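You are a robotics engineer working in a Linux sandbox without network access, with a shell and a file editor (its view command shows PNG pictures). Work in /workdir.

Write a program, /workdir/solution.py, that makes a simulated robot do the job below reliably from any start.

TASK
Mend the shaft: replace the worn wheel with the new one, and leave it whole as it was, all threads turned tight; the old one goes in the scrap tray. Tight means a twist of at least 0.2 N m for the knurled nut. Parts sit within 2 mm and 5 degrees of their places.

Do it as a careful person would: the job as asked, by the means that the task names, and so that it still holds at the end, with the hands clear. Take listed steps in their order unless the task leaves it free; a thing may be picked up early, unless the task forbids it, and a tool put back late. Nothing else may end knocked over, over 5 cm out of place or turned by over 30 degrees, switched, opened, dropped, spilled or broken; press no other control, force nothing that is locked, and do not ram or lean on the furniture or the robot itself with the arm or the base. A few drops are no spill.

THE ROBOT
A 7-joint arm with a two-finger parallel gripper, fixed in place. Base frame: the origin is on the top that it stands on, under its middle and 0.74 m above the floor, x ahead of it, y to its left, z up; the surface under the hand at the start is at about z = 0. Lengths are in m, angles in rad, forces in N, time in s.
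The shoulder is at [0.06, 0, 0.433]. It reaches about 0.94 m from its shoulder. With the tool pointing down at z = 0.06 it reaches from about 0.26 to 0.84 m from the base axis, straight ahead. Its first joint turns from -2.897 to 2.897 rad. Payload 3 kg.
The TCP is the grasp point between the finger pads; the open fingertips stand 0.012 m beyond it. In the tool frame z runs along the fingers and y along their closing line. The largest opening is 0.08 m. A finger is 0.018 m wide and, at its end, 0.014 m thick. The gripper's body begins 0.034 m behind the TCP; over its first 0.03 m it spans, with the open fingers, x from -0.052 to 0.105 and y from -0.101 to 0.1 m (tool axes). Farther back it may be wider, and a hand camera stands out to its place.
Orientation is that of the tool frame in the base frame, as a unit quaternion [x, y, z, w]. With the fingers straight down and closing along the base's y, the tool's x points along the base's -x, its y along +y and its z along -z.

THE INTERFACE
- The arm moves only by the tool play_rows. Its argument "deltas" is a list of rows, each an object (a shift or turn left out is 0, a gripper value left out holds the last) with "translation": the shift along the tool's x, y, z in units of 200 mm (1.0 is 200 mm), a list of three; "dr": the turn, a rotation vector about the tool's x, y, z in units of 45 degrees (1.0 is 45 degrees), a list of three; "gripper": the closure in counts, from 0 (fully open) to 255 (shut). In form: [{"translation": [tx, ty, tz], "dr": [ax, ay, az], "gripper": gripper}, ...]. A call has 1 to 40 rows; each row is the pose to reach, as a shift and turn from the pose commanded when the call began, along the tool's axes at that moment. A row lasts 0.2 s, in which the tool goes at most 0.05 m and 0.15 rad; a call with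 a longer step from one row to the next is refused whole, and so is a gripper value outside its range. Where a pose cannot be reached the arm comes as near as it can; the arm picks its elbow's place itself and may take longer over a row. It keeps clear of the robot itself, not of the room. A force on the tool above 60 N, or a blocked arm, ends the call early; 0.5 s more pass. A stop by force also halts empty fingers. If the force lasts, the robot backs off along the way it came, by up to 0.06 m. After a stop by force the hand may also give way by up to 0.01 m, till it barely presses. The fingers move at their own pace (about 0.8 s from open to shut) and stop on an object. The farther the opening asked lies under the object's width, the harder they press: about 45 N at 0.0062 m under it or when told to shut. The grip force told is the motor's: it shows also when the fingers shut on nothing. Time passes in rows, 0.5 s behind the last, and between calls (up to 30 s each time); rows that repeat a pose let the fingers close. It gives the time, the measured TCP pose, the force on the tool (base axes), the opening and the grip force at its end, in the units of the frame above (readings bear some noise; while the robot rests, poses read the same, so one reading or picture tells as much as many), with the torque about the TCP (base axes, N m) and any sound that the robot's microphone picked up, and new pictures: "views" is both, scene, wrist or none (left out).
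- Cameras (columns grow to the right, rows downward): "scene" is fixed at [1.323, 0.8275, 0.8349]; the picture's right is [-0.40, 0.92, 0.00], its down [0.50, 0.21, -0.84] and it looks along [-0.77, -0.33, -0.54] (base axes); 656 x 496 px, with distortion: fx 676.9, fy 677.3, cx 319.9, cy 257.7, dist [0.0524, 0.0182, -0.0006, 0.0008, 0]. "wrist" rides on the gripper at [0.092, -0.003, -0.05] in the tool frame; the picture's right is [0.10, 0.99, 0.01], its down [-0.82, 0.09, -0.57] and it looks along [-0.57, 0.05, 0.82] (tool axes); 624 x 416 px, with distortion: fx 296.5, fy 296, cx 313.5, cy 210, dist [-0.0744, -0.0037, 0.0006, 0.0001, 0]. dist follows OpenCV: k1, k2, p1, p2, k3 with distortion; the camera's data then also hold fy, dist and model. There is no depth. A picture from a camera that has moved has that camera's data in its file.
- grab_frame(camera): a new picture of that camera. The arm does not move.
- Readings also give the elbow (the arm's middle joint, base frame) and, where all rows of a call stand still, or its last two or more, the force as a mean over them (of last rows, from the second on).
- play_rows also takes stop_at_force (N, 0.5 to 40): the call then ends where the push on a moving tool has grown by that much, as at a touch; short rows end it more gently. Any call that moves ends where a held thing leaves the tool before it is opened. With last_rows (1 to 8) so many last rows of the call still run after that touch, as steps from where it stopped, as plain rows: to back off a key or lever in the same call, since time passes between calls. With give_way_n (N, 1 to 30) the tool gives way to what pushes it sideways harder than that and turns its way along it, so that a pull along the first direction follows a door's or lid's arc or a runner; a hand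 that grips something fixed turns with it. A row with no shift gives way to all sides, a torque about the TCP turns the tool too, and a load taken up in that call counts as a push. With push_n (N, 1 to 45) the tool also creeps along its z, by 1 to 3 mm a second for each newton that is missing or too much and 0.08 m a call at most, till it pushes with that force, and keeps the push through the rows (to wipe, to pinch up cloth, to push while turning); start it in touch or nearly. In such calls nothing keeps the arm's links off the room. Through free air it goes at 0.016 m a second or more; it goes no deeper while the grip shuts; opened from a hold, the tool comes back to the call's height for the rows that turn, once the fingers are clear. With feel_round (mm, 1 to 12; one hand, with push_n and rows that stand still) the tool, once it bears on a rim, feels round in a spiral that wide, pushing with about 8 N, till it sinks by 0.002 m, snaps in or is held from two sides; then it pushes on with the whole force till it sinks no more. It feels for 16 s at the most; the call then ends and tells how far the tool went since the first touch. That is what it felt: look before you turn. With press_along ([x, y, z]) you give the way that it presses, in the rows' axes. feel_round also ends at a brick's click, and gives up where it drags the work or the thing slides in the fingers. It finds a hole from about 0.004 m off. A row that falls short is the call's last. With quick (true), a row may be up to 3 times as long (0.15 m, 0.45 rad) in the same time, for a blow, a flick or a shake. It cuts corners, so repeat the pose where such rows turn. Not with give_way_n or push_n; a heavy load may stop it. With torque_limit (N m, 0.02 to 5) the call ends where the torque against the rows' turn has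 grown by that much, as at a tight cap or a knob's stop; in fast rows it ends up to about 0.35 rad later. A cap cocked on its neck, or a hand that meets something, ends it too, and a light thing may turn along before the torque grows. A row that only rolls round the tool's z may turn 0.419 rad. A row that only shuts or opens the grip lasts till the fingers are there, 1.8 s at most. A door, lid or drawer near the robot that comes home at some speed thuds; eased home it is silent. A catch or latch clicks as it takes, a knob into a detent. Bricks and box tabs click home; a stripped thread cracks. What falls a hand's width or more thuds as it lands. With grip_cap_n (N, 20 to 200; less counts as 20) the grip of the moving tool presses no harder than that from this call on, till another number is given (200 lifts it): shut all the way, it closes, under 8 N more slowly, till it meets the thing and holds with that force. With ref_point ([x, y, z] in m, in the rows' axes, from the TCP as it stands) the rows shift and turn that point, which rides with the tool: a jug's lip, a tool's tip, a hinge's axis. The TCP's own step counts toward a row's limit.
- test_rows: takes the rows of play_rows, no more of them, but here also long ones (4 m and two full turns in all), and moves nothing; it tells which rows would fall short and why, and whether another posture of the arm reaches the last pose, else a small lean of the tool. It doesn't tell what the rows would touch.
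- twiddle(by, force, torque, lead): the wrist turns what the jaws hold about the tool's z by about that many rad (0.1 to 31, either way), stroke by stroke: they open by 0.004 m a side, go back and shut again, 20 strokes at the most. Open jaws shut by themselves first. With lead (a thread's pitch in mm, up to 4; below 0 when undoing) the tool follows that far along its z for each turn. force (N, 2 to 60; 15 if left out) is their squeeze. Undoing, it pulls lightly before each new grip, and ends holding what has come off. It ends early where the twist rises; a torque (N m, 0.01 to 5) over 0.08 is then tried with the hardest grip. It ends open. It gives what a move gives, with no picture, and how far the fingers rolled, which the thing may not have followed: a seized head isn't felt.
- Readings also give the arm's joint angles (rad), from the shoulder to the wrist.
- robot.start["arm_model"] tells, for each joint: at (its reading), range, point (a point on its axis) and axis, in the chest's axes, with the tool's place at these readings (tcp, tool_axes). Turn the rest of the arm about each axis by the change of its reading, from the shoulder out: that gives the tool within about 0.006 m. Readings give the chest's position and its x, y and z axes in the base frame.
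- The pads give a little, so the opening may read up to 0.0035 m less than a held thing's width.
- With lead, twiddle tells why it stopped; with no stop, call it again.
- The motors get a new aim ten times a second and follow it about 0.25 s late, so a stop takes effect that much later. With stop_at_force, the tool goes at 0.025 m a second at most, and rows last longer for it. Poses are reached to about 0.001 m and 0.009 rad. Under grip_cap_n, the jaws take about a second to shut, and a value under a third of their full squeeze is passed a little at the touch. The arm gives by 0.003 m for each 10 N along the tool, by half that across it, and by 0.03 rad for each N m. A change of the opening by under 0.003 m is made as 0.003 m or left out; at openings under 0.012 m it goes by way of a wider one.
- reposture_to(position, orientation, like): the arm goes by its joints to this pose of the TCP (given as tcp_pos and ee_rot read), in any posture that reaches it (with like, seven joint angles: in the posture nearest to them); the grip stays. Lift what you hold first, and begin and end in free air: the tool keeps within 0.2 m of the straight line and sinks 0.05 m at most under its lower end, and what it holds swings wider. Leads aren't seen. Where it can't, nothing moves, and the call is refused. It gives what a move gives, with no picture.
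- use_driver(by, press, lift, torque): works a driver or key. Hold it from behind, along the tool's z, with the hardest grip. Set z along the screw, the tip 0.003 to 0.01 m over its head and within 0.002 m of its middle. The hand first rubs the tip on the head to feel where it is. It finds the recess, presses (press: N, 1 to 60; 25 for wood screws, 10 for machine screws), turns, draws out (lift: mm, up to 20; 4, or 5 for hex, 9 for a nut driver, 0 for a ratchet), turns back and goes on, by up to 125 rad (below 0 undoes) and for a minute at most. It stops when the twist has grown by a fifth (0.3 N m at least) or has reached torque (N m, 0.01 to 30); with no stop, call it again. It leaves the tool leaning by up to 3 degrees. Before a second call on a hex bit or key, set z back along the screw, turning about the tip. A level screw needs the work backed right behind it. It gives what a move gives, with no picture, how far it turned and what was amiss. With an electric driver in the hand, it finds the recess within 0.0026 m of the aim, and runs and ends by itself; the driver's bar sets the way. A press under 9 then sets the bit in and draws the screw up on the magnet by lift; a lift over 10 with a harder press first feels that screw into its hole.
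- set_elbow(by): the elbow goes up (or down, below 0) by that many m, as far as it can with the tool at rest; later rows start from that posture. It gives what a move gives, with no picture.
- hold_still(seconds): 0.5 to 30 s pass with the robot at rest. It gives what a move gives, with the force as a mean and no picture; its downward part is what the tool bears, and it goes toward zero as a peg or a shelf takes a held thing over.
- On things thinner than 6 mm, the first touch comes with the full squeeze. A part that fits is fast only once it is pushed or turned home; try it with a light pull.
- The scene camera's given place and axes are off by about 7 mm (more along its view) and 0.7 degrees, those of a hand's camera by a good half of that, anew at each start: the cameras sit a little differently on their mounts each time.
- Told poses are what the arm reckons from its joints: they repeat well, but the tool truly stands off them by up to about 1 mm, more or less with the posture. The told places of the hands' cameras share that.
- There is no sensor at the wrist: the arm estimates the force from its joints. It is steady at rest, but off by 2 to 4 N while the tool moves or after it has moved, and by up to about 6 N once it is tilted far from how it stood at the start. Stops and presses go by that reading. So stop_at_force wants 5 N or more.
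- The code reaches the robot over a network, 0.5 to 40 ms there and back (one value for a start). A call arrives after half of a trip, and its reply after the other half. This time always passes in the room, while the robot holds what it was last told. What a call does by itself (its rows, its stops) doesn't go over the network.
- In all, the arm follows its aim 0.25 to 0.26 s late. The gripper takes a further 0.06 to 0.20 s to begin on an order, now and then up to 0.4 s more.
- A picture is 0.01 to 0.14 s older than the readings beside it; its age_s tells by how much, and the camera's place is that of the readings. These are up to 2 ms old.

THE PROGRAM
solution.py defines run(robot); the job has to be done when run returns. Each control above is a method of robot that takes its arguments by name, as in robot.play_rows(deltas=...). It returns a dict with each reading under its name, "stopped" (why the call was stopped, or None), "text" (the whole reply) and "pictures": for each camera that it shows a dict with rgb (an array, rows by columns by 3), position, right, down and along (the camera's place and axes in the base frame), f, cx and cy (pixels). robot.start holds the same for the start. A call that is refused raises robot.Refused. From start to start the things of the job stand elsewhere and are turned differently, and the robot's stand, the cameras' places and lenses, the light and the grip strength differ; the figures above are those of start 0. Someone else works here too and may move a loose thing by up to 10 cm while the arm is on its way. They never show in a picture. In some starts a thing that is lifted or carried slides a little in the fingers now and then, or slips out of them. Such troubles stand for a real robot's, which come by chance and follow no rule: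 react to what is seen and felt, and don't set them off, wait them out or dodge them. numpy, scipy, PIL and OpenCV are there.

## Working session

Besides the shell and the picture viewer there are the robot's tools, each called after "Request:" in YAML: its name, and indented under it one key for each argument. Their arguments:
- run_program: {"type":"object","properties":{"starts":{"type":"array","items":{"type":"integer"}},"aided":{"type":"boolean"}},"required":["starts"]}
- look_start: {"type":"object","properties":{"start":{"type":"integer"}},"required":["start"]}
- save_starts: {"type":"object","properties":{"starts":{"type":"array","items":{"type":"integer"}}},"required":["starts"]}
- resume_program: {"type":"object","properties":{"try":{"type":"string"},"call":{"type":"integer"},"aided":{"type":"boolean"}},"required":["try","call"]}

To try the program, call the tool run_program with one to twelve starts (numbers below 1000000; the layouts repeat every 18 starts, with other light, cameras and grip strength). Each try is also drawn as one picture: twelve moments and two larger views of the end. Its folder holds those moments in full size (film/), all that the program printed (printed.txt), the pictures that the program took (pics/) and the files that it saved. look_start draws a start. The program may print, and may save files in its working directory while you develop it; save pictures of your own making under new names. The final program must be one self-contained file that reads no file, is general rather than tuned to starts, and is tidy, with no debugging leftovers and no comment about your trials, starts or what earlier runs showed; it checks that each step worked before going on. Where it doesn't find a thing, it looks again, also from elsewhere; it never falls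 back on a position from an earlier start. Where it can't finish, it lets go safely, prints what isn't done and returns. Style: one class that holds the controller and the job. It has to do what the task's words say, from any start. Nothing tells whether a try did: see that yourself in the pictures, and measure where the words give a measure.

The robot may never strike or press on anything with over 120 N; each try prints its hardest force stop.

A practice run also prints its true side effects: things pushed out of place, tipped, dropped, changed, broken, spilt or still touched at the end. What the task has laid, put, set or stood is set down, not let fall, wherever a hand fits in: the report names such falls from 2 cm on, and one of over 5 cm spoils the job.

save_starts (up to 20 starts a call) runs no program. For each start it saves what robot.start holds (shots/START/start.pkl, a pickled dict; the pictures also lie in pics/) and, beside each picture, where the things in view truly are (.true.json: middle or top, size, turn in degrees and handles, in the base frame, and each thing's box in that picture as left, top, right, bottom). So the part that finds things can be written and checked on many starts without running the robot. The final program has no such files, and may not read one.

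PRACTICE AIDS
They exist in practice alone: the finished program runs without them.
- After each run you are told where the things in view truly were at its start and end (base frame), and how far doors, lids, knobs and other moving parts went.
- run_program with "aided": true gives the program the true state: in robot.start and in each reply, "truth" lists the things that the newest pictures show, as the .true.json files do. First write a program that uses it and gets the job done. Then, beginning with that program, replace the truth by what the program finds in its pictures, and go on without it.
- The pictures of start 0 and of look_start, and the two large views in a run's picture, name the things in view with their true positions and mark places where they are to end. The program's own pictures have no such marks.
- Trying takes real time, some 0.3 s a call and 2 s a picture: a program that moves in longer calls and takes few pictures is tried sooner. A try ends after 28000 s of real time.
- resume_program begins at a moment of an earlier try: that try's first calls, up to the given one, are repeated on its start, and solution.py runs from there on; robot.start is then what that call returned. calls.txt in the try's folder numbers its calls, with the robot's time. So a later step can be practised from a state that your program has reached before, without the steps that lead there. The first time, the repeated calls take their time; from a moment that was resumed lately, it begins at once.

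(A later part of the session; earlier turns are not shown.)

```bash
cd /workdir && cat src/20_plan.py src/50_survey.py
```

```text
    # ---------------------------------------------------------------- planning

    def forward(self, joints):
        """The tool's pose, and a point and the direction of each joint's axis."""
        rot, shift, points, axes = np.eye(3), self.chest, [], []
        turns = Rotation.from_rotvec(self.arm["axis"] * (joints - self.arm["at"])[:, None])
        for turn, point, axis in zip(turns.as_matrix(), self.arm["point"], self.arm["axis"]):
            points.append(rot @ point + shift)
            axes.append(rot @ axis)
            rot = rot @ turn
            shift = points[-1] - rot @ point
        return (rot @ self.arm["tcp"] + shift, rot @ self.arm["tool_axes"].T,
                np.array(points), np.array(axes))

    def posture(self, pos, rot, near=None):
        """Joint angles for a pose, near given ones or with the elbow up; None if there are none."""
        bearing, _, _, swing, _ = self.to_polar(pos, rot)
        joints = np.array([bearing, 0.5, 0.0, 2.1, 0.0, 0.6, -swing]) if near is None else near
        for _ in range(30):
            at, axes_now, points, axes = self.forward(joints)
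            miss = np.r_[pos - at, 0.3 * Rotation.from_matrix(rot @ axes_now.T).as_rotvec()]
            if np.linalg.norm(miss) < 0.001:
                return joints
            slope = np.c_[np.cross(axes, at - points), 0.3 * axes]
            step = slope @ np.linalg.solve(slope.T @ slope + 1e-4 * np.eye(6), miss)
            joints = np.clip(joints + step * min(1.0, 0.3 / np.abs(step).max()), *self.arm["range"].T)
        return None

    def ease(self, joints):
        """How far, in rad, a posture is from the joints' ends and from a straight arm."""
        if joints is None:
            return -1.0
        low, high = self.arm["range"].T
        return min(np.min(joints - low), np.min(high - joints), joints[3] - 0.6)

    def outline(self, middle, yaw, half, heights):
        """Points along a level rectangle, at each of the heights."""
        run = np.linspace(-1, 1, int(max(half[:2]) / 0.004))
        one = np.ones_like(run)
        u, v = np.r_[run, run, one, -one] * half[0], np.r_[one, -one, run, run] * half[1]
        flat = np.outer(u, self.heading(yaw)) + np.outer(v, self.heading(yaw + np.pi / 2))
        return np.vstack([flat + [middle[0], middle[1], z] for z in heights])

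    @staticmethod
    def circle(middle, radius, heights, count=20):
        angle = np.arange(count) * 2 * np.pi / count
        flat = radius * np.c_[np.cos(angle), np.sin(angle), np.zeros(count)]
        return np.vstack([flat + [middle[0], middle[1], z] for z in heights])

    def size(self, name):
        """A ring's radius and thickness."""
        return self.scale * np.array(self.RINGS[name][:2])

    def seat(self, below):
        """The place on the shaft on top of the given rings."""
        return np.r_[self.axis, self.table + sum(self.size(name)[1] for name in below)]

    def tip(self):
        return self.table + self.scale * self.STUD[1]

    def obstacles(self, without=()):
        """Points on all that the arm has to keep clear of."""
        found = [self.leaflet, self.outline(self.STAND.mean(0), 0.0, np.ptp(self.STAND, axis=0) / 2,
                                            [0.07, 0.10]),
                 self.circle(self.shoulder, 0.065, np.arange(0.12, 0.4, 0.03))]
        if self.axis is not None and "shaft" not in without:
            plate = self.scale * self.PLATE
            found.append(self.outline(self.axis, self.plate_yaw, plate, [self.table + plate[2]]))
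            found.append(self.circle(self.axis, self.SHAFT[0], self.tip() - np.arange(7) * 0.012, 8))
            for k, name in enumerate(self.stack):
                ends = self.seat(self.stack[:k])[2] + np.array([0, self.size(name)[1]])
                found.append(self.circle(self.axis, self.size(name)[0], ends))
        if self.tray is not None:
            found.append(self.outline(*self.tray, self.table + np.array([0.015, self.TRAY_RIM + 0.002])))
        for name, place in self.loose.items():
            if name not in without:
                radius, thickness = self.size(name)
                found.append(self.circle(place, radius, [place[2] + thickness]))
        return np.vstack(found)

    @staticmethod
    def fingers(opening):
        """Both fingers as boxes in the tool frame."""
        side = opening / 2
        finger = np.array([[[-0.010, side, -0.010], [0.010, side + 0.015, 0.012]],
                           [[-0.011, side + 0.002, -0.022], [0.011, side + 0.021, -0.010]],
                           [[-0.011, side + 0.004, -0.034], [0.011, side + 0.027, -0.022]]])
        return np.concatenate([finger, np.sort(finger * [1, -1, 1], axis=1)])

    def clearance(self, points, pos, rot, opening, joints=None):
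        """The least distance of the hand, and with joints of the forearm too, from the points."""
        boxes = np.concatenate([self.HAND, self.fingers(opening)])
        local = (points - pos) @ rot
        outside = np.maximum(np.maximum(boxes[:, None, 0] - local, local - boxes[:, None, 1]), 0)
        least = np.sqrt((outside ** 2).sum(2).min())
        for radius, low, high in self.WRIST:
            least = min(least, np.hypot(np.maximum(np.hypot(local[:, 0], local[:, 1]) - radius, 0),
                                        local[:, 2] - np.clip(local[:, 2], low, high)).min())
        if joints is not None:
            _, _, at, axes = self.forward(joints)
            balls = np.vstack([np.linspace(at[5], at[3], 6), at[5] + np.outer([-0.07, 0.07], axes[5]),
                               (at[5] + pos - 0.21 * rot[:, 2]) / 2])
            least = min(least, np.linalg.norm(points - balls[:, None], axis=2).min() - 0.062)
        return least

    def grip_point(self, place, rot):
        """Where the TCP is when the pads hold a ring at this place, the fingertips just off its seat."""
        drop = 0.012 * abs(rot[2, 2]) + 0.009 * abs(rot[2, 0])
        return place + (drop + 0.0018) * self.UP - 0.003 * rot[:, 2] * [1, 1, 0]

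    def cruise(self):
        """The TCP's height at which a held ring passes over the shaft."""
        return self.tip() + 0.04

    def way_out(self, pos, rot, height):
        """Two waypoints up from a pose: straight up at first, then outward if the base is too near."""
        low = np.r_[pos[:2], max(pos[2], self.table + 0.02 + self.HOVER)]
        high = np.r_[pos[:2], max(pos[2], height)]
        out = self.heading(self.bearing_of(pos))
        while (high - self.shoulder) @ out < 0.4 and self.ease(self.posture(high, rot)) < 0.15:
            high = high + 0.02 * out
        return low, high

    def stance(self, place, lean, opening, without=(), swings=SWINGS):
        """The best way to hold the hand over a place: its merit (from 1 on it is roomy) and axes."""
        points = self.obstacles(without)
        points = points[np.linalg.norm((points - place)[:, :2], axis=1) < 0.4]
        best = (0.0, None)
        for swing in np.radians(swings):
            rot = self.orient(self.bearing_of(place) + np.pi + swing, lean)
            grip = self.grip_point(place, rot)
            if self.clearance(points, grip, rot, opening) < 0.002:
                continue
            joints = self.posture(grip, rot)
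            ease = self.ease(joints)
            if ease <= 0:
                continue
            way = np.linspace(*self.way_out(grip, rot, self.cruise()), 5)
            room = min(self.clearance(points, grip, rot, opening, joints),
                       *(self.clearance(points, pos, rot, opening) for pos in way))
            merit = min(room / 0.012, ease / 0.2, 2.5)
            merit *= 1 + 0.1 * min(ease, 0.8) + min(room, 0.05) - 0.02 * abs(swing)
            if merit > best[0] and room > 0.002 and self.ease(self.posture(way[-1], rot)) > 0.05:
                best = (merit, rot)
        return best

    def route(self, pos, rot):
        """Poses to above pos: up, then across at the least height at which the way is clear."""
        points = self.obstacles()
        height = self.cruise()
        while True:
            start, end = self.way_out(self.aim_pos, self.aim_rot, height), self.way_out(pos, rot, height)
            across = self.arc((start[1], self.aim_rot), (end[1], rot))
            room = [self.clearance(points, *pose, 0.08) for pose in across]
            if height > 0.33 or min(room) > min(0.02, room[0] - 0.002, room[-1] - 0.002):
                return (self.straight([self.aim_pos, *start], self.aim_rot) + across
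                        + self.straight(end[::-1], rot))
            height += 0.04

    def travel(self, pos, rot):
        """Goes over everything to a pose in free air, from a new posture if the present one falls short."""
        if not self.play(self.route(pos, rot)):
            self.reposture(pos, rot)
            self.require(self.play(self.route(pos, rot)), "the arm does not get to a place")
        self.trim_aim()
        if np.linalg.norm(pos - self.aim_pos) > 0.002:
            self.require(self.move(pos, rot), "the arm was stopped on its way")
            self.trim_aim()

    def reposture(self, pos, rot):
        """High over everything, brings the arm into its usual posture for a pose."""
        height = self.LEAFLET_HEIGHT + 0.08
        high = self.way_out(pos, rot, height)[1]
        joints = self.posture(high, rot)
        self.require(joints is not None, "a place is out of reach")
        self.rise(height)
        self.read(self.robot.reposture_to(position=high.tolist(), like=joints.tolist(),
                                          orientation=Rotation.from_matrix(rot).as_quat().tolist()))
        self.reset_aim()
        self.check_hold()

    def rise(self, height=0.0):
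        way = self.way_out(self.aim_pos, self.aim_rot, max(height, self.cruise()))
        self.play(self.straight([self.aim_pos, *way], self.aim_rot))

    # ------------------------------------------------------------ looking round

    def overview(self, point, turn=0.0):
        """Views from high over the table round a point, or round one that much further round the base."""
        bearing = np.clip(self.bearing_of(point) + turn, -1.9, 1.5)
        middle = np.clip(np.linalg.norm(point[:2] - self.shoulder[:2]), 0.46, 0.64)
        views = []
        for aside, inward, lean in ((-0.13, 0.11, 25), (-0.07, 0.02, 8), (0.07, 0.02, 8), (0.13, 0.11, 25)):
            distance = middle - inward
            self.travel(*self.from_polar([bearing + aside / distance, distance, 0.4, 0.0, np.radians(lean)]))
            views.append(self.look())
        return views, self.shoulder + middle * self.heading(bearing)

    def find_shaft(self):
        """Finds the shaft roughly, and returns the views from above that show it."""
        guesses = [self.spot_shaft([self.as_view(picture, camera)], self.shoulder, 0.9, 0.006)
                   for camera, picture in self.robot.start["pictures"].items()]
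        guess = max(guesses, key=lambda entry: entry[1])[0]
        self.move_to_height(0.4)
        for turn in self.SEARCH_TURNS:
            views, middle = self.overview(guess, turn)
            place, score = self.spot_shaft(views, middle, 0.3, 0.004)
            if score > 0.5:
                self.axis = place[:2]
                return views if np.linalg.norm(place - guess) < 0.12 else self.overview(place)[0]
        raise RuntimeError("the shaft is not found")

    def hover_over_shaft(self, lean=0.0, swings=range(-90, 136, 15), height=0.03):
        top = np.r_[self.axis, self.tip() + 0.03]
        rot = self.stance(top, lean, 0.08, ["shaft"], swings)[1]
        self.require(rot is not None, "there is no room over the shaft")
        self.travel(self.grip_point(np.r_[self.axis, self.tip() + height], rot), rot)

    def survey(self):
        """Finds and measures the shaft and everything round it."""
        self.mount, self.table, self.scale = np.zeros(6), 0.0, 1.0
        views = self.find_shaft()
        leaflet = self.find_leaflet(views)
        if leaflet is None:
            leaflet = self.find_leaflet(views + self.overview(self.axis, -0.4)[0] + self.overview(self.axis, 0.4)[0])
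        if leaflet is not None:
            self.leaflet = leaflet
        close = []
        for lean, swings, heights in ((0.0, range(-90, -44, 15), (0.12, 0.03)),
                                      (0.0, range(75, 136, 15), (0.12, 0.03)),
                                      (self.LEAN, self.SWINGS, (0.03,)), (0.0, (0, 15), (0.03,))):
            for height in heights:
                self.hover_over_shaft(lean, swings, height)
                close.append(self.look())
        quality = self.fit_shaft(close + views)
        self.require(quality > 0.3, "the shaft does not look as it should")
        self.plate_yaw = self.fit_plate(close + views)
        self.tray = self.find_tray(views, self.axis, 0.5)
        self.bare = self.find_bare_table(views)
        place, score = self.spot_ring(views, "new wheel", self.axis, 0.5, 0.003)
        self.loose["new wheel"] = place
        if score < self.SEEN or self.tray is None:
            self.take_stock()

    def take_stock(self):
        """Looks anew for the tray and for each ring that lies about."""
        if not self.held:
            self.set_jaws(0.08)
        missing = list(self.loose)
        for name in list(missing):
            if np.linalg.norm(self.loose[name][:2] - self.axis) < 0.04 and not self.held:
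                self.hover_over_shaft()
                gap = self.ring_on_shaft(self.look(), name, self.stack)
                if gap is not None:
                    self.loose[name] = self.seat(self.stack) + max(gap, 0.0) * self.UP
                    missing.remove(name)
        tray = None
        for turn in self.SEARCH_TURNS:
            views, middle = self.overview(self.axis, turn)
            tray = tray or self.find_tray(views, middle, 0.55)
            self.tray = tray or self.tray
            if turn == 0:
                self.bare = self.find_bare_table(views)
            for near in (True, False):
                for name in list(missing):
                    place, score = self.spot_ring(views, name, self.loose[name] if near else middle,
                                                  0.009 if near else 0.51, 0.003)
                    if score > self.SEEN:
                        self.loose[name] = place
                        missing.remove(name)
            if tray and not missing:
                return
```

```bash
cd /workdir && cat src/60_handle.py src/70_job.py src/dev_log.py
```

```text
    # ----------------------------------------------------------- handling rings

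    def opening(self, name):
        return 2 * self.size(name)[0] + 0.014

    def grips(self, name):
        return -0.005 < self.width - 2 * self.size(name)[0] < 0.003

    def stance_at(self, name, place, lean):
        return self.stance(place, lean, self.opening(name), [name] + ["shaft"] * int(self.on_axis(place)))

    def grasp(self, name, place, rot):
        """Lowers the open fingers round a ring, grips it and lifts it clear."""
        goal = self.grip_point(place, rot)
        self.move([goal[0], goal[1], self.aim_pos[2] - 0.005], rot)
        self.move(goal, step=0.005, stop_at_force=10)
        self.require(self.pos[2] < goal[2] + 0.006, f"the hand does not get down to the {name}")
        self.set_jaws(0.0)
        if not self.grips(name):
            self.set_jaws(self.opening(name))
            raise RuntimeError(f"the fingers missed the {name}")
        self.take_up(name, np.arcsin(rot[2, 0]))

    def take_up(self, name, lean):
        """Lifts the gripped ring: straight off the shaft, or a little off what it lay on."""
        self.held, self.held_lean, self.held_true = name, lean, True
        self.loose.pop(name, None)
        if name in self.stack:
            self.stack.remove(name)
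        height = self.cruise() if self.on_axis(self.pos) else self.pos[2] + 0.03
        self.move(self.pos + 0.002 * self.UP)
        for _ in range(4):
            if self.move_to_height(height, step=0.005, stop_at_force=25):
                return
            self.move(self.pos - 0.002 * self.UP)
        raise RuntimeError(f"the {name} does not come up")

    def pick_off_shaft(self, name, place):
        rot = self.stance_at(name, place, 0.0 if name == "nut" else self.LEAN)[1]
        self.require(rot is not None, "there is no room for the hand at the shaft")
        self.travel(np.r_[self.grip_point(place, rot)[:2], self.cruise()], rot)
        self.set_jaws(self.opening(name))
        self.grasp(name, place, rot)

    def pick_up(self, name, lean):
        """Picks up a loose ring from where a last look shows it, with this lean if there is room."""
        for _ in range(4):
            place = self.loose[name]
            merit, rot = self.stance_at(name, place, lean)
            if merit < 0.6:
                merit, rot = max((self.stance_at(name, place, other) for other in self.LEANS),
                                 key=lambda entry: entry[0])
            self.require(rot is not None, f"there is no room for the hand at the {name}")
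            self.travel(self.grip_point(place, rot) + self.HOVER * self.UP, rot)
            self.set_jaws(self.opening(name))
            self.require(self.look_at(name), f"the {name} is not where it was")
            if np.linalg.norm(self.loose[name] - place) < 0.008:
                flat = self.loose[name][2] < self.table + 0.003
                self.grasp(name, self.loose[name], rot)
                self.held_true = flat
                return
        raise RuntimeError(f"the {name} does not stay in one place")

    def look_at(self, name):
        """Measures where a ring near the hand lies. Tells if it was seen."""
        view = self.look()
        for reach in (0.015, 0.12):
            place, score = self.spot_ring([view], name, self.loose[name], reach, 0.0015)
            if score > self.SEEN:
                self.loose[name] = self.fit_ring(view, name, place, [0.003, 0.003, 0.0003, 0.01, 0.01])[0]
                return True
        return False

    def fetch(self, name, lean=None):
        """Gets a ring into the hand; with a lean given, level at that lean, regripping if need be."""
        for regrips in range(4):
            if self.held == name and (lean is None or self.held_true and abs(self.held_lean - lean) < 0.01):
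                return
            self.require(regrips < 3, f"the {name} cannot be gripped as it has to be")
            if self.held:
                self.park(lean)
            if name in self.stack:
                self.pick_off_shaft(name, self.seat(self.stack[:-1]))
            elif self.on_axis(self.loose[name]) and self.loose[name][2] > self.seat(self.FIXED)[2] - 0.005:
                self.pick_off_shaft(name, self.loose[name])
            else:
                self.pick_up(name, self.LEAN if lean is None else lean)

    def set_down(self, place, rot):
        """Lowers the held ring until it rests at a place, lets go and checks that it lies there."""
        name, goal = self.held, self.grip_point(place, rot)
        self.travel(goal + self.HOVER * self.UP, rot)
        self.move(goal + 0.008 * self.UP, step=0.005, stop_at_force=8)
        for _ in range(2):
            self.move(goal - 0.012 * self.UP, step=0.002, stop_at_force=7)
            if self.pos[2] < goal[2] + 0.002:
                break
        self.require(self.pos[2] < goal[2] + 0.0105, f"something is in the way of the {name}")
        self.release(name)
        self.loose[name] = place
        self.move_to_height(goal[2] + self.HOVER, step=0.012)
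        self.require(self.look_at(name), f"the {name} did not stay where it was set down")

    def release(self, name):
        self.held = None
        self.set_jaws(self.opening(name))

    def park(self, lean=None):
        """Sets the held ring down on bare table, where the hand has room to take it again with that lean."""
        name, spots = self.held, self.bare
        gaps = np.linalg.norm(spots[:, None, :2] - self.obstacles()[:, :2], axis=2).min(1)
        cost = (np.linalg.norm(spots[:, :2] - self.axis, axis=1) - 2 * np.minimum(gaps, 0.11)
                + 0.7 * np.abs(np.linalg.norm((spots - self.shoulder)[:, :2], axis=1) - 0.52))
        best = (0.0, None, None)
        for spot in spots[np.argsort(cost + 10 * (gaps < 0.055))[:40]]:
            merit, rot = self.stance_at(name, spot, self.held_lean)
            if merit > best[0] and lean is not None:
                merit = min(merit, self.stance_at(name, spot, lean)[0])
            if merit > best[0]:
                best = (merit, spot, rot)
            if merit > 1.5:
                break
        self.require(best[0] > 0, f"there is no room to set the {name} down")
        self.set_down(*best[1:])

    def tray_stance(self, leans):
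        """Where in the tray, and with which lean and axes, the hand can best set the worn wheel down.

        Only where the hand cannot get down to the floor is the place a little above it.
        """
        middle, yaw, half = self.tray
        play = np.maximum(half - self.size("worn wheel")[0] - 0.013, 0)
        shifts = np.mgrid[-1:1:11j, -1:1:3j].reshape(2, -1).T[:, np.argsort(-half)] * play
        best = (0.0, None, None, None)
        for height in self.table + self.TRAY_FLOOR + np.array([0.0, 0.015, 0.035]):
            for u, v in sorted(shifts, key=np.linalg.norm):
                place = np.r_[middle, height] + u * self.heading(yaw) + v * self.heading(yaw + np.pi / 2)
                for lean in leans:
                    merit, rot = self.stance_at("worn wheel", place, lean)
                    if merit > best[0]:
                        best = (merit, place, lean, rot)
                    if merit > 0.9:
                        return best[1:]
            if best[0] > 0.2:
                return best[1:]
        raise RuntimeError("the hand does not reach into the tray")

    def lower_over_shaft(self, name, depth, slack):
        """Threads the held ring on the shaft until it rests within slack of that height."""
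        rot = self.stance_at(name, np.r_[self.axis, depth], self.held_lean)[1]
        self.require(rot is not None, "there is no room for the hand at the shaft")
        self.travel(self.grip_point(np.r_[self.axis, self.tip() + 0.016], rot), rot)
        nudge = np.zeros(2)
        for attempt in range(7):
            offset, tilt = self.ring_in_hand()[:2]
            if abs(tilt) > 0.2 or np.linalg.norm(offset + self.grip_point(np.zeros(3), rot)) > 0.007:
                break
            over = self.axis + nudge - offset[:2]
            self.move(np.r_[over, self.aim_pos[2] - 0.002])
            self.move(np.r_[over, depth - offset[2] - 0.009], step=0.003, stop_at_force=10)
            if self.pos[2] + offset[2] < depth + slack:
                return
            yielded = (self.pos - self.aim_pos)[:2]
            if np.linalg.norm(yielded) > 0.0004:
                nudge += yielded + 0.0004 * yielded / np.linalg.norm(yielded)
            else:
                nudge = 0.002 * self.heading(2.1 * attempt)[:2]
            self.move(self.pos + 0.006 * self.UP, step=0.003)
        self.held_true = False
        raise RuntimeError(f"the {name} does not go on")

    # ----------------------------------------------------------------- the job

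    def nut_gap(self):
        """How far the nut is over its seat, as seen from where the hand is."""
        below = [name for name in self.stack if name != "nut"]
        gap = self.ring_on_shaft(self.look(), "nut", below)
        if gap is None:
            self.hover_over_shaft()
            gap = self.ring_on_shaft(self.look(), "nut", below)
        if gap is None:
            self.stack, self.loose["nut"] = below, self.seat([])
            raise RuntimeError("the nut has left the shaft")
        return gap

    def reach_round_nut(self, gap):
        """Brings the open fingers round the nut, with the wrist in the middle of its range."""
        rot = self.orient(self.bearing_of(self.axis) + np.pi + 0.5, 0.0)
        height = self.seat(self.FIXED + ["new wheel"] + self.UPPER)[2] + gap + 0.010
        self.play(self.arc((self.aim_pos, self.aim_rot), (np.r_[self.axis, self.aim_pos[2]], rot)))
        self.move(np.r_[self.axis, height], rot, step=0.004, stop_at_force=10)
        self.require(self.pos[2] < height + 0.004, "the hand does not get down to the nut")

    def tighten_nut(self, gap):
        """Turns the seated nut slowly with the hardest grip. Tells if it stood well over the twist asked."""
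        for twist in self.TIGHT * np.array([3.0, 2.0]):
            self.reach_round_nut(gap)
            self.set_jaws(0.0)
            self.require(self.grips("nut"), "the fingers missed the nut")
            self.play([(self.aim_pos, self.aim_rot @ Rotation.from_euler("z", angle).as_matrix())
                       for angle in np.linspace(0.01, 0.4, 40)], torque_limit=twist)
            tight = "torque grew" in self.stopped
            self.set_jaws(self.opening("nut") + 0.006)
            if tight:
                return True
        return False

    def turn_nut(self, gap, by, **options):
        """Turns the nut, which is that far over its seat, along its thread. Tells why it stopped."""
        self.reach_round_nut(gap)
        self.read(self.robot.twiddle(by=by, force=35, lead=np.sign(by) * self.PITCH_MM, **options))
        self.reset_aim()
        return self.stopped

    def undo_nut(self):
        if "nut" in self.stack:
            self.hover_over_shaft()
        for _ in range(10):
            if "nut" not in self.stack:
                return self.lay_aside("nut")
            self.set_jaws(self.opening("nut") + 0.006)
            if "come off" in self.turn_nut(self.nut_gap(), -3 * np.pi):
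                self.set_jaws(0.0)
                self.take_up("nut", 0.0)
        raise RuntimeError("the nut has not come off")

    def lay_aside(self, name):
        place = self.loose.get(name)
        if place is None or np.linalg.norm(place[:2] - self.axis) < 0.09:
            self.fetch(name)
            self.park()

    def look_at_tray(self):
        """Measures the tray anew from near by. Tells if it was seen."""
        distance = np.clip(np.linalg.norm(self.tray[0] - self.shoulder[:2]) + 0.03, 0.32, 0.66)
        views = []
        for aside in (-0.04, 0.04):
            self.travel(*self.from_polar([self.bearing_of(self.tray[0]) + aside / distance, distance,
                                          self.table + 0.22, 0.0, np.interp(distance, [0.35, 0.66], [0.7, 0.15])]))
            views.append(self.look())
        tray = self.find_tray(views, self.tray[0], 0.25)
        self.tray = tray or self.tray
        return tray is not None

    def scrapped(self):
        return "worn wheel" in self.loose and self.within(self.loose["worn wheel"], *self.tray)

    def scrap_worn_wheel(self):
        self.require(self.tray is not None, "the scrap tray is not found")
        if not self.scrapped():
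            lean = self.tray_stance(self.LEANS[:-1])[1]
            self.fetch("worn wheel", lean)
            self.look_at_tray()
            place, _, rot = self.tray_stance([lean])
            self.set_down(place, rot)
            self.require(self.look_at_tray() and self.scrapped(), "the worn wheel is not seen in the tray")

    def fit(self, name):
        seat = self.seat(self.stack)
        if name not in self.loose or np.linalg.norm(self.loose[name] - seat) > 0.002:
            self.fetch(name, self.LEAN)
            self.lower_over_shaft(name, seat[2], 0.005)
            self.release(name)
            self.loose[name] = seat + 0.01 * self.UP
            self.move_to_height(self.cruise(), step=0.005, stop_at_force=15)
            self.hover_over_shaft()
            gap = self.ring_on_shaft(self.look(), name, self.stack)
            self.require(gap is not None and gap < 0.0021, f"the {name} is not on its seat")
        del self.loose[name]
        self.stack.append(name)

    def do_up_nut(self):
        if self.held or not self.on_axis(self.loose["nut"]) or self.loose["nut"][2] < self.table + 0.05:
            self.fetch("nut", 0.0)
            self.lower_over_shaft("nut", self.tip() - 0.005, 0.003)
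            self.release("nut")
            self.loose["nut"] = np.r_[self.axis, self.tip()]
        else:
            self.hover_over_shaft()
        self.set_jaws(self.opening("nut") + 0.006)
        for _ in range(8):
            gap = self.nut_gap()
            if gap < 0.002 and self.tighten_nut(gap):
                del self.loose["nut"]
                self.stack.append("nut")
                return
            self.turn_nut(gap, 5 * np.pi, torque=1.5 * self.TIGHT)
        raise RuntimeError("the nut does not come tight on its seat")

    def check_tray(self):
        self.rise()
        self.take_stock()
        self.scrap_worn_wheel()

    def persist(self, step, *arguments):
        """Carries out a step; after a mishap it looks how things stand and tries again."""
        for attempt in range(self.ATTEMPTS):
            try:
                if attempt:
                    self.rise()
                if attempt and self.bare is not None:
                    self.take_stock()
                step(*arguments)
                return True
            except (RuntimeError, self.robot.Refused) as trouble:
                print(f"Trouble: {trouble}.")
        return False

    def withdraw(self):
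        """Sets down what is still held and takes the hand clear."""
        if self.held:
            self.rise()
            self.park()
        self.rise()
        self.move_to_height(max(self.aim_pos[2], 0.25))

    def mend(self):
        steps = [("find the parts", self.survey), ("take the nut off", self.undo_nut)]
        steps += [(f"take the {name} off", self.lay_aside, name) for name in reversed(self.UPPER)]
        steps += [("put the worn wheel in the scrap tray", self.scrap_worn_wheel)]
        steps += [(f"fit the {name}", self.fit, name) for name in ["new wheel"] + self.UPPER]
        steps += [("turn the nut tight", self.do_up_nut), ("check the tray", self.check_tray)]
        while steps and self.persist(*steps[0][1:]):
            steps.pop(0)
        self.persist(self.withdraw)
        print("Not done: " + "; ".join(step[0] for step in steps) + "." if steps else "The shaft is mended.")


def run(robot):
    ShaftMender(robot).mend()


def instrument(robot):
    import time, builtins
    log=open('log.txt','w',buffering=1)
    np.set_printoptions(precision=4,suppress=True,linewidth=250)
    T={}; st={'n':0,'pic':0,'t':0,'depth':0}
    def P(*a): print(*a,file=log)
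    def note(*a):
        P('!!!',*a); builtins.print(*a)
    def short(x):
        if isinstance(x,dict): return 'view'
        if isinstance(x,(list,tuple)): return '['+' '.join(short(y) for y in x[:5])+']'
        if isinstance(x,np.ndarray): return str(x) if x.size<7 else 'arr%s'%(x.shape,)
        if isinstance(x,(float,np.floating)): return '%.4f'%x
        return str(x)[:40] if not callable(x) else x.__name__
    class R:
        start=robot.start; Refused=robot.Refused
        def __getattr__(s,k):
            def f(**kw):
                o=getattr(robot,k)(**kw); st['n']+=1
                if 'tcp_pos' in o:
                    st['t']=o['clock']
                    P('      #%d'%st['n'],k,len(kw.get('deltas',[])),{a:b for a,b in kw.items() if a in('stop_at_force','by','grip_cap_n')} or '','t',o['clock'],o['tcp_pos'],'F',o['contact_force'],'w',o['gripper_width'],o['grip_force'],'j',np.round(o['joint angles'],2),('STOP: '+o['stopped']) if o['stopped'] else '',[l for l in o['text'].split('\n') if 'sound' in l or 'rolled' in l or 'heard' in l] or '')
                else: P('      #%d'%st['n'],k,o['text'][:200] if k=='test_rows' else '')
                if o.get('pictures'):
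                    st['pic']+=1; P('      pic',st['pic'])
                    for x in o.get('truth',[]):
                        if 'centre' in x and x['name'] not in('belt pulley',):
                            n=x['name']+('-low' if x['name']=='brass spacer' and .04<x['centre'][2]<.06 else '')
                            v=(x['centre'][:2],x['foot_top_z'],x['tilt'])
                            if T.get(n)!=v: P('        TRUTH',n,*v)
                            T[n]=v
                return o
            return f
    m=ShaftMender(R())
    def wrap(k):
        g=getattr(m,k)
        def f(*a,**kw):
            t=time.process_time()
            if k in BIG: P('>>',k,short(a))
            try: r=g(*a,**kw)
            except RuntimeError as e:
                P('  XX',k,e); raise
            if r is not None: P('  =',k,short(a),'->',short(r),'%.1fs'%(time.process_time()-t),'%.2f'%m.last_score if k=='ring_on_shaft' and hasattr(m,'last_score') else '','swing %.0f'%np.degrees(m.to_polar(a[1],r[1])[3]) if k=='stance_at' and r[1] is not None else '','ring at %s'%(m.pos+r[0]) if k=='ring_in_hand' else '')
            if k=='fit_shaft': P('  SHAFT',m.axis,'table %.4f scale %.3f'%(m.table,m.scale),m.mount)
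            return r
        setattr(m,k,f)
    BIG='persist take_stock grasp pick_up pick_off_shaft park set_down lower_over_shaft'.split()
    for k in BIG+'spot_ring fit_ring ring_in_hand ring_on_shaft fit_shaft find_tray fit_plate find_leaflet stance_at tray_stance'.split():
        if hasattr(m,k): wrap(k)
    m.P=P; m.T=T
    return m


def run(robot):
    instrument(robot).mend()
```

```bash
cd /workdir && cat src/30_vision.py
```

```text
    # ------------------------------------------------------------------ seeing

    @staticmethod
    def tones(rgb):
        """Brightness, red against green and yellow against blue, on a logarithmic scale."""
        r, g, b = np.moveaxis(np.log(np.asarray(rgb, np.float32) + 12), -1, 0)
        return np.stack([(r + g + b) / 6, r - g, (r + g) / 2 - b], axis=-1)

    def look(self, camera="wrist"):
        return self.as_view(self.robot.grab_frame(camera=camera)["pictures"][camera], camera)

    def as_view(self, picture, camera):
        rgb = cv2.GaussianBlur(np.asarray(picture["rgb"], np.float32), (0, 0), 0.6)
        return {
            "rgb": rgb, "tones": self.tones(rgb), "eye": np.array(picture["position"], float),
            "axes": np.array([picture["right"], picture["down"], picture["along"]], float),
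            "focal": np.array([picture["f"], picture.get("fy", picture["f"])]),
            "middle": np.array([picture["cx"], picture["cy"]]),
            "dist": np.array(picture.get("dist", np.zeros(5))),
            "hand": (self.pos, self.rot, self.width, self.held) if camera == "wrist" else None,
        }

    def camera(self, view, mount=None):
        """A camera's place and axes, corrected for how it truly sits on the hand."""
        if view["hand"] is None:
            return view["eye"], view["axes"]
        mount = self.mount if mount is None else mount
        return (view["eye"] + mount[:3] @ view["axes"],
                cv2.Rodrigues(mount[3:])[0] @ view["axes"])

    def project(self, view, points, mount=None):
        """Pixels of points; those far outside the field of view come to -1000."""
        eye, axes = self.camera(view, mount)
        local = (points - eye) @ axes.T
        depth = np.maximum(local[..., 2], 1e-3)
        x, y = local[..., 0] / depth, local[..., 1] / depth
        k1, k2, p1, p2, k3 = view["dist"]
        r2 = x * x + y * y
        gain = 1 + r2 * (k1 + r2 * (k2 + r2 * k3))
        bent = np.stack([x * gain + 2 * p1 * x * y + p2 * (r2 + 2 * x * x),
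                         y * gain + p1 * (r2 + 2 * y * y) + 2 * p2 * x * y], axis=-1)
        pixels = bent * view["focal"] + view["middle"]
        pixels[r2 > 1.4 * np.sum((view["middle"] / view["focal"]) ** 2)] = -1000
        return pixels

    @staticmethod
    def sample(image, pixels):
        return cv2.remap(image, pixels.astype(np.float32), None, cv2.INTER_LINEAR,
                         borderMode=cv2.BORDER_REPLICATE)

    def in_sight(self, view, points, margin=0.003):
        """Which points lie in the picture and not behind the hand or what it holds."""
        pixels = self.project(view, points)
        seen = np.all((pixels > 4) & (pixels < np.array(view["rgb"].shape[1::-1]) - 5), axis=-1)
        if view["hand"] is None:
            return seen
        pos, rot, width, held = view["hand"]
        side = width / 2
        boxes = [self.HAND[0], *self.fingers(width)]
        if held:
            boxes.append(np.array([[-side - 0.008, -side, -side], [side, side, side + 0.012]]))
        eye = (self.camera(view)[0] - pos) @ rot
        ray = (points - pos) @ rot - eye + 1e-9
        for low, high in boxes:
            a, b = (low - margin - eye) / ray, (high + margin - eye) / ray
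            enter, leave = np.minimum(a, b).max(-1), np.maximum(a, b).min(-1)
            seen &= (enter > leave) | (enter > 1) | (leave < 0)
        return seen

    def layers(self, names, scale=None, nut_gap=0.0):
        """Rings one on another as cylinders: foot, top, radius, side colour and face bands."""
        scale = self.scale if scale is None else scale
        found, foot = [], 0.0
        for name in names:
            radius, thickness, side, bands = self.RINGS[name]
            foot += nut_gap if name == "nut" else 0.0
            found.append((foot, foot + scale * thickness, scale * radius, side,
                          [(scale * edge, colour) for edge, colour in bands]))
            foot += scale * thickness
        if "boss" in names:
            for radius, top in (self.SHAFT, self.STUD):
                found.append((0.0, scale * top, scale * radius, None, []))
        return found

    @staticmethod
    def uncovered(points, toward, layers):
        """Which points, given from the cylinders' axis, are seen along the directions toward."""
        toward = np.broadcast_to(toward, points.shape)
        run = toward[:, :2] / np.maximum(toward[:, 2:], 1e-3)
        nearest = -(points[:, :2] * run).sum(1) / np.maximum((run ** 2).sum(1), 1e-9)
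        seen = np.ones(len(points), bool)
        for foot, top, radius, _, bands in layers:
            low, high = np.maximum(foot - points[:, 2], 0), top - points[:, 2]
            least, first, last = (np.linalg.norm(points[:, :2] + run * rise[:, None], axis=1)
                                  for rise in (np.clip(nearest, low, high), low, high))
            bore = bands[-1][0] if len(bands) > 1 else 0.0
            seen &= (high < 1e-4) | (least > radius - 1e-4) | (np.maximum(first, last) < bore + 1e-4)
        return seen

    def patches(self, layers, ground, elevation):
        """Places, tones and apparent areas of the patches seen from +x at this elevation."""
        points, colours, areas = [], [], []
        ground_radius, ground_colour = ground
        mat = (0.0, 0.0, ground_radius, None, [(ground_radius, ground_colour), (layers[0][2], None)])
        for foot, top, radius, side, bands in [mat] + layers:
            for (outer, colour), (inner, _) in zip(bands, bands[1:] + [(0.0, None)]):
                for middle in inner + (outer - inner) * np.array([0.3, 0.75] if colour else []):
                    points += list(self.circle([0, 0], middle, [top], 12))
                    colours += [colour] * 12
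                    areas += [middle * (outer - inner) * np.pi / 12 * np.sin(elevation)] * 12
            for angle in np.radians([-60, -28, 0, 28, 60] if side else []):
                for share in (0.27, 0.73):
                    points.append(radius * self.heading(angle) + (foot + share * (top - foot)) * self.UP)
                    colours.append(side)
                    areas.append(radius * (top - foot) * np.cos(angle) * np.cos(elevation) / 3.8)
        points = np.array(points)
        seen = self.uncovered(points, np.array([np.cos(elevation), 0, np.sin(elevation)]), layers)
        tones = self.tones([self.COLOURS[c] for c in colours]) - self.tones(self.COLOURS["table"])
        return points[seen], tones[seen], np.array(areas)[seen]

    def table_tone(self, view):
        """The tone that most of the table has in this picture, as a white balance."""
        if "table" not in view:
            middle = np.array([0.45, 0.0]) if self.axis is None else self.axis
            points = self.grid(middle, 0.4, 0.015)
            seen = points[self.in_sight(view, points)]
            tones = self.sample(view["tones"], self.project(view, (seen if len(seen) else points)[None]))[0]
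            alike = np.linalg.norm(tones[::5, None, 1:] - tones[:, 1:], axis=2) < 0.03
            grey = np.exp(-(tones[::5, 1] / 0.2) ** 2)
            view["table"] = tones[alike[np.argmax(alike.sum(1) * grey)]].mean(0)
        return view["table"]

    def grid(self, middle, reach, step):
        run = np.arange(-reach, reach + step / 2, step)
        x, y = np.meshgrid(middle[0] + run, middle[1] + run)
        return np.c_[x.ravel(), y.ravel(), np.full(x.size, self.table)]

    def likeness(self, view, layers, ground, places):
        """For each place, how well (up to 1) the picture shows the cylinders standing there."""
        toward = self.camera(view)[0] - places - layers[-1][1] / 2 * self.UP
        level = np.linalg.norm(toward[:, :2], axis=1) + 1e-9
        steps = np.round(np.arctan2(toward[:, 2], level) / 0.1)
        white = self.table_tone(view)
        score = np.zeros(len(places))
        for step in np.unique(steps):
            points, tones, areas = self.patches(layers, ground, np.clip(0.1 * step, 0.1, 1.55))
            weight = areas / areas.sum()
            tones[:, 0] -= weight @ tones[:, 0]
            power = weight @ (tones ** 2).sum(1)
            chosen = np.flatnonzero(steps == step)
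            for part in np.array_split(chosen, len(chosen) // 2000 + 1):
                cos, sin = (toward[part, :2] / level[part, None]).T[:, :, None]
                turned = np.stack([cos * points[:, 0] - sin * points[:, 1],
                                   sin * points[:, 0] + cos * points[:, 1],
                                   np.ones_like(cos) * points[:, 2]], axis=-1)
                seen = self.sample(view["tones"], self.project(view, places[part, None] + turned)) - white
                seen[..., 0] -= (seen[..., 0] @ weight)[:, None]
                shared, own = (seen * tones).sum(2) @ weight, (seen ** 2).sum(2) @ weight
                gain = np.clip(np.sqrt(own / power), 0.7, 1.4)
                score[part] = 2 * gain * shared / (own + gain ** 2 * power)
        return score

    def best_place(self, views, layers, ground, places):
        """The place that the views together speak for most, and how strongly."""
        total, count = np.zeros(len(places)), np.zeros(len(places))
        for view in views:
            seen = self.in_sight(view, places + layers[-1][1] / 2 * self.UP)
            if seen.any():
                total[seen] += np.maximum(self.likeness(view, layers, ground, places[seen]), 0) ** 2
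                count[seen] += 1
        score = np.sqrt(total / np.maximum(count, 1.0 if len(views) == 1 else 1.3))
        return places[np.argmax(score)].copy(), score.max()

    def rims(self, layers, count=48):
        """Points on the edges of the cylinders, and their tangents."""
        circles = []
        for foot, top, radius, _, bands in layers:
            circles += [(edge, top) for edge, _ in bands]
            circles += [(edge, foot) for edge, _ in bands[:1] + bands[1:][-1:]]
        points = np.vstack([self.circle([0, 0], radius, [z], count) for radius, z in circles])
        return points, np.cross(self.UP, points)

    @staticmethod
    def edge_field(view):
        """Each pixel's edge direction as a doubled angle, fading to zero where there is no edge."""
        if "edges" not in view:
            image = np.log(view["rgb"] + 12)
            dx, dy = cv2.Sobel(image, -1, 1, 0) / 8, cv2.Sobel(image, -1, 0, 1) / 8
            xx, yy, xy = (dx * dx).sum(2), (dy * dy).sum(2), (dx * dy).sum(2)
            view["edges"] = np.dstack([yy - xx, -2 * xy]) / (xx + yy + 0.004)[..., None]
        return view["edges"]

    def roundness(self, view, name, places, axes=np.eye(3)):
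        """For each place, how well (up to 1) the picture's edges run along a ring's rims there."""
        (_, top, radius, _, bands), = self.layers([name])
        spokes = self.circle([0, 0], 1.0, [0.0], 24) @ axes.T
        score = []
        for part in np.array_split(places, len(places) // 3000 + 1):
            facing = (self.camera(view)[0] - part) @ spokes.T > radius
            rims = [radius * spokes + top * axes[:, 2] * ~facing[..., None]]
            rims += [edge * spokes + top * axes[:, 2] for edge, _ in bands[1:]]
            marks = []
            for rim in rims:
                pixels = self.project(view, part[:, None] + rim)
                u, v = np.moveaxis(np.roll(pixels, 1, 1) - np.roll(pixels, -1, 1), -1, 0)
                field = self.sample(self.edge_field(view), pixels)
                marks.append(np.mean((field[..., 0] * (u * u - v * v) + field[..., 1] * 2 * u * v)
                                     / (u * u + v * v + 1e-6), axis=1))
            score.append((marks[0] + np.mean(marks[1:], axis=0)) / 2)
        return np.concatenate(score)

    def hue_match(self, view, name, places):
        """For each place, how near (up to 1) the picture's colour is to that of the ring's face."""
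        (_, top, radius, side, bands), = self.layers([name])
        band = self.circle([0, 0], (radius + bands[1][0]) / 2, [top], 10)
        wanted = self.tones(self.COLOURS[side]) - self.tones(self.COLOURS["table"])
        seen = np.vstack([np.median(self.sample(view["tones"], self.project(view, part[:, None] + band)), axis=1)
                          for part in np.array_split(places, len(places) // 10000 + 1)])
        miss = np.linalg.norm((seen - self.table_tone(view) - wanted)[:, 1:], axis=1)
        return 1 / (1 + (miss / (0.2 + 0.4 * np.linalg.norm(wanted[1:]))) ** 4)

    def edges_near(self, view, points, tangents, reach):
        """The picture's edges within reach pixels of the points: pixels, normals and weights."""
        pixels = self.project(view, points)
        along = self.project(view, points + 0.01 * tangents) - pixels
        normals = along[:, ::-1] * [1, -1] / (np.linalg.norm(along, axis=1)[:, None] + 1e-9)
        offsets = np.arange(-reach - 0.75, reach + 0.76, 0.25)
        strip = self.sample(view["rgb"], pixels[:, None] + offsets[:, None] * normals[:, None])
        slope, offsets = np.linalg.norm(strip[:, 4:] - strip[:, :-4], axis=2), offsets[3:-3]
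        peaks = (slope[:, 1:-1] >= slope[:, :-2]) & (slope[:, 1:-1] > slope[:, 2:])
        strength = slope[:, 1:-1] * peaks
        best = np.argmax(strength * np.exp(-(offsets / reach) ** 2), axis=1)
        strength = strength[np.arange(len(best)), best]
        return pixels + offsets[best, None] * normals, normals, np.clip((strength - 4) / 16, 0, 1)

    def fit_rims(self, views, model, guess, spread, reaches):
        """Fits values to the edges in the views; model(values) gives layers, place, axes, mount.

        Returns the values and the share of the rims that lie on an edge.
        """
        def world(values):
            layers, place, axes, mount = model(values)
            return self.rims(layers)[0] @ axes.T + place, mount

        def misses(values):
            points, mount = world(values)
            return np.concatenate([((self.project(view, points[seen], mount) - pixels) * normals).sum(1)
                                   for view, seen, pixels, normals, _ in found])

        values = np.array(guess, float)
        for reach in reaches:
            layers, place, axes, self.mount = model(values)
            local, tangents = self.rims(layers)
            points, found = world(values)[0], []
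            for view in views:
                bare = dict(view, hand=view["hand"][:3] + (None,))
                toward = (self.camera(view)[0] - points) @ axes
                seen = self.uncovered(local, toward, layers) & self.in_sight(bare, points, 0.001)
                if seen.any():
                    found.append((view, seen, *self.edges_near(view, points[seen],
                                                               tangents[seen] @ axes.T, reach)))
            if not found:
                return values, 0.0
            strength = np.concatenate([entry[4] for entry in found])
            weight = np.sqrt(strength / (1 + (2 * misses(values) / reach) ** 4)) / 2
            values = least_squares(lambda v: np.r_[weight * misses(v), (v - guess) / spread], values,
                                   x_scale=spread, method="lm", max_nfev=4 * len(values) + 4).x
        return values, np.mean(strength * (np.abs(misses(values)) < 0.8))
```

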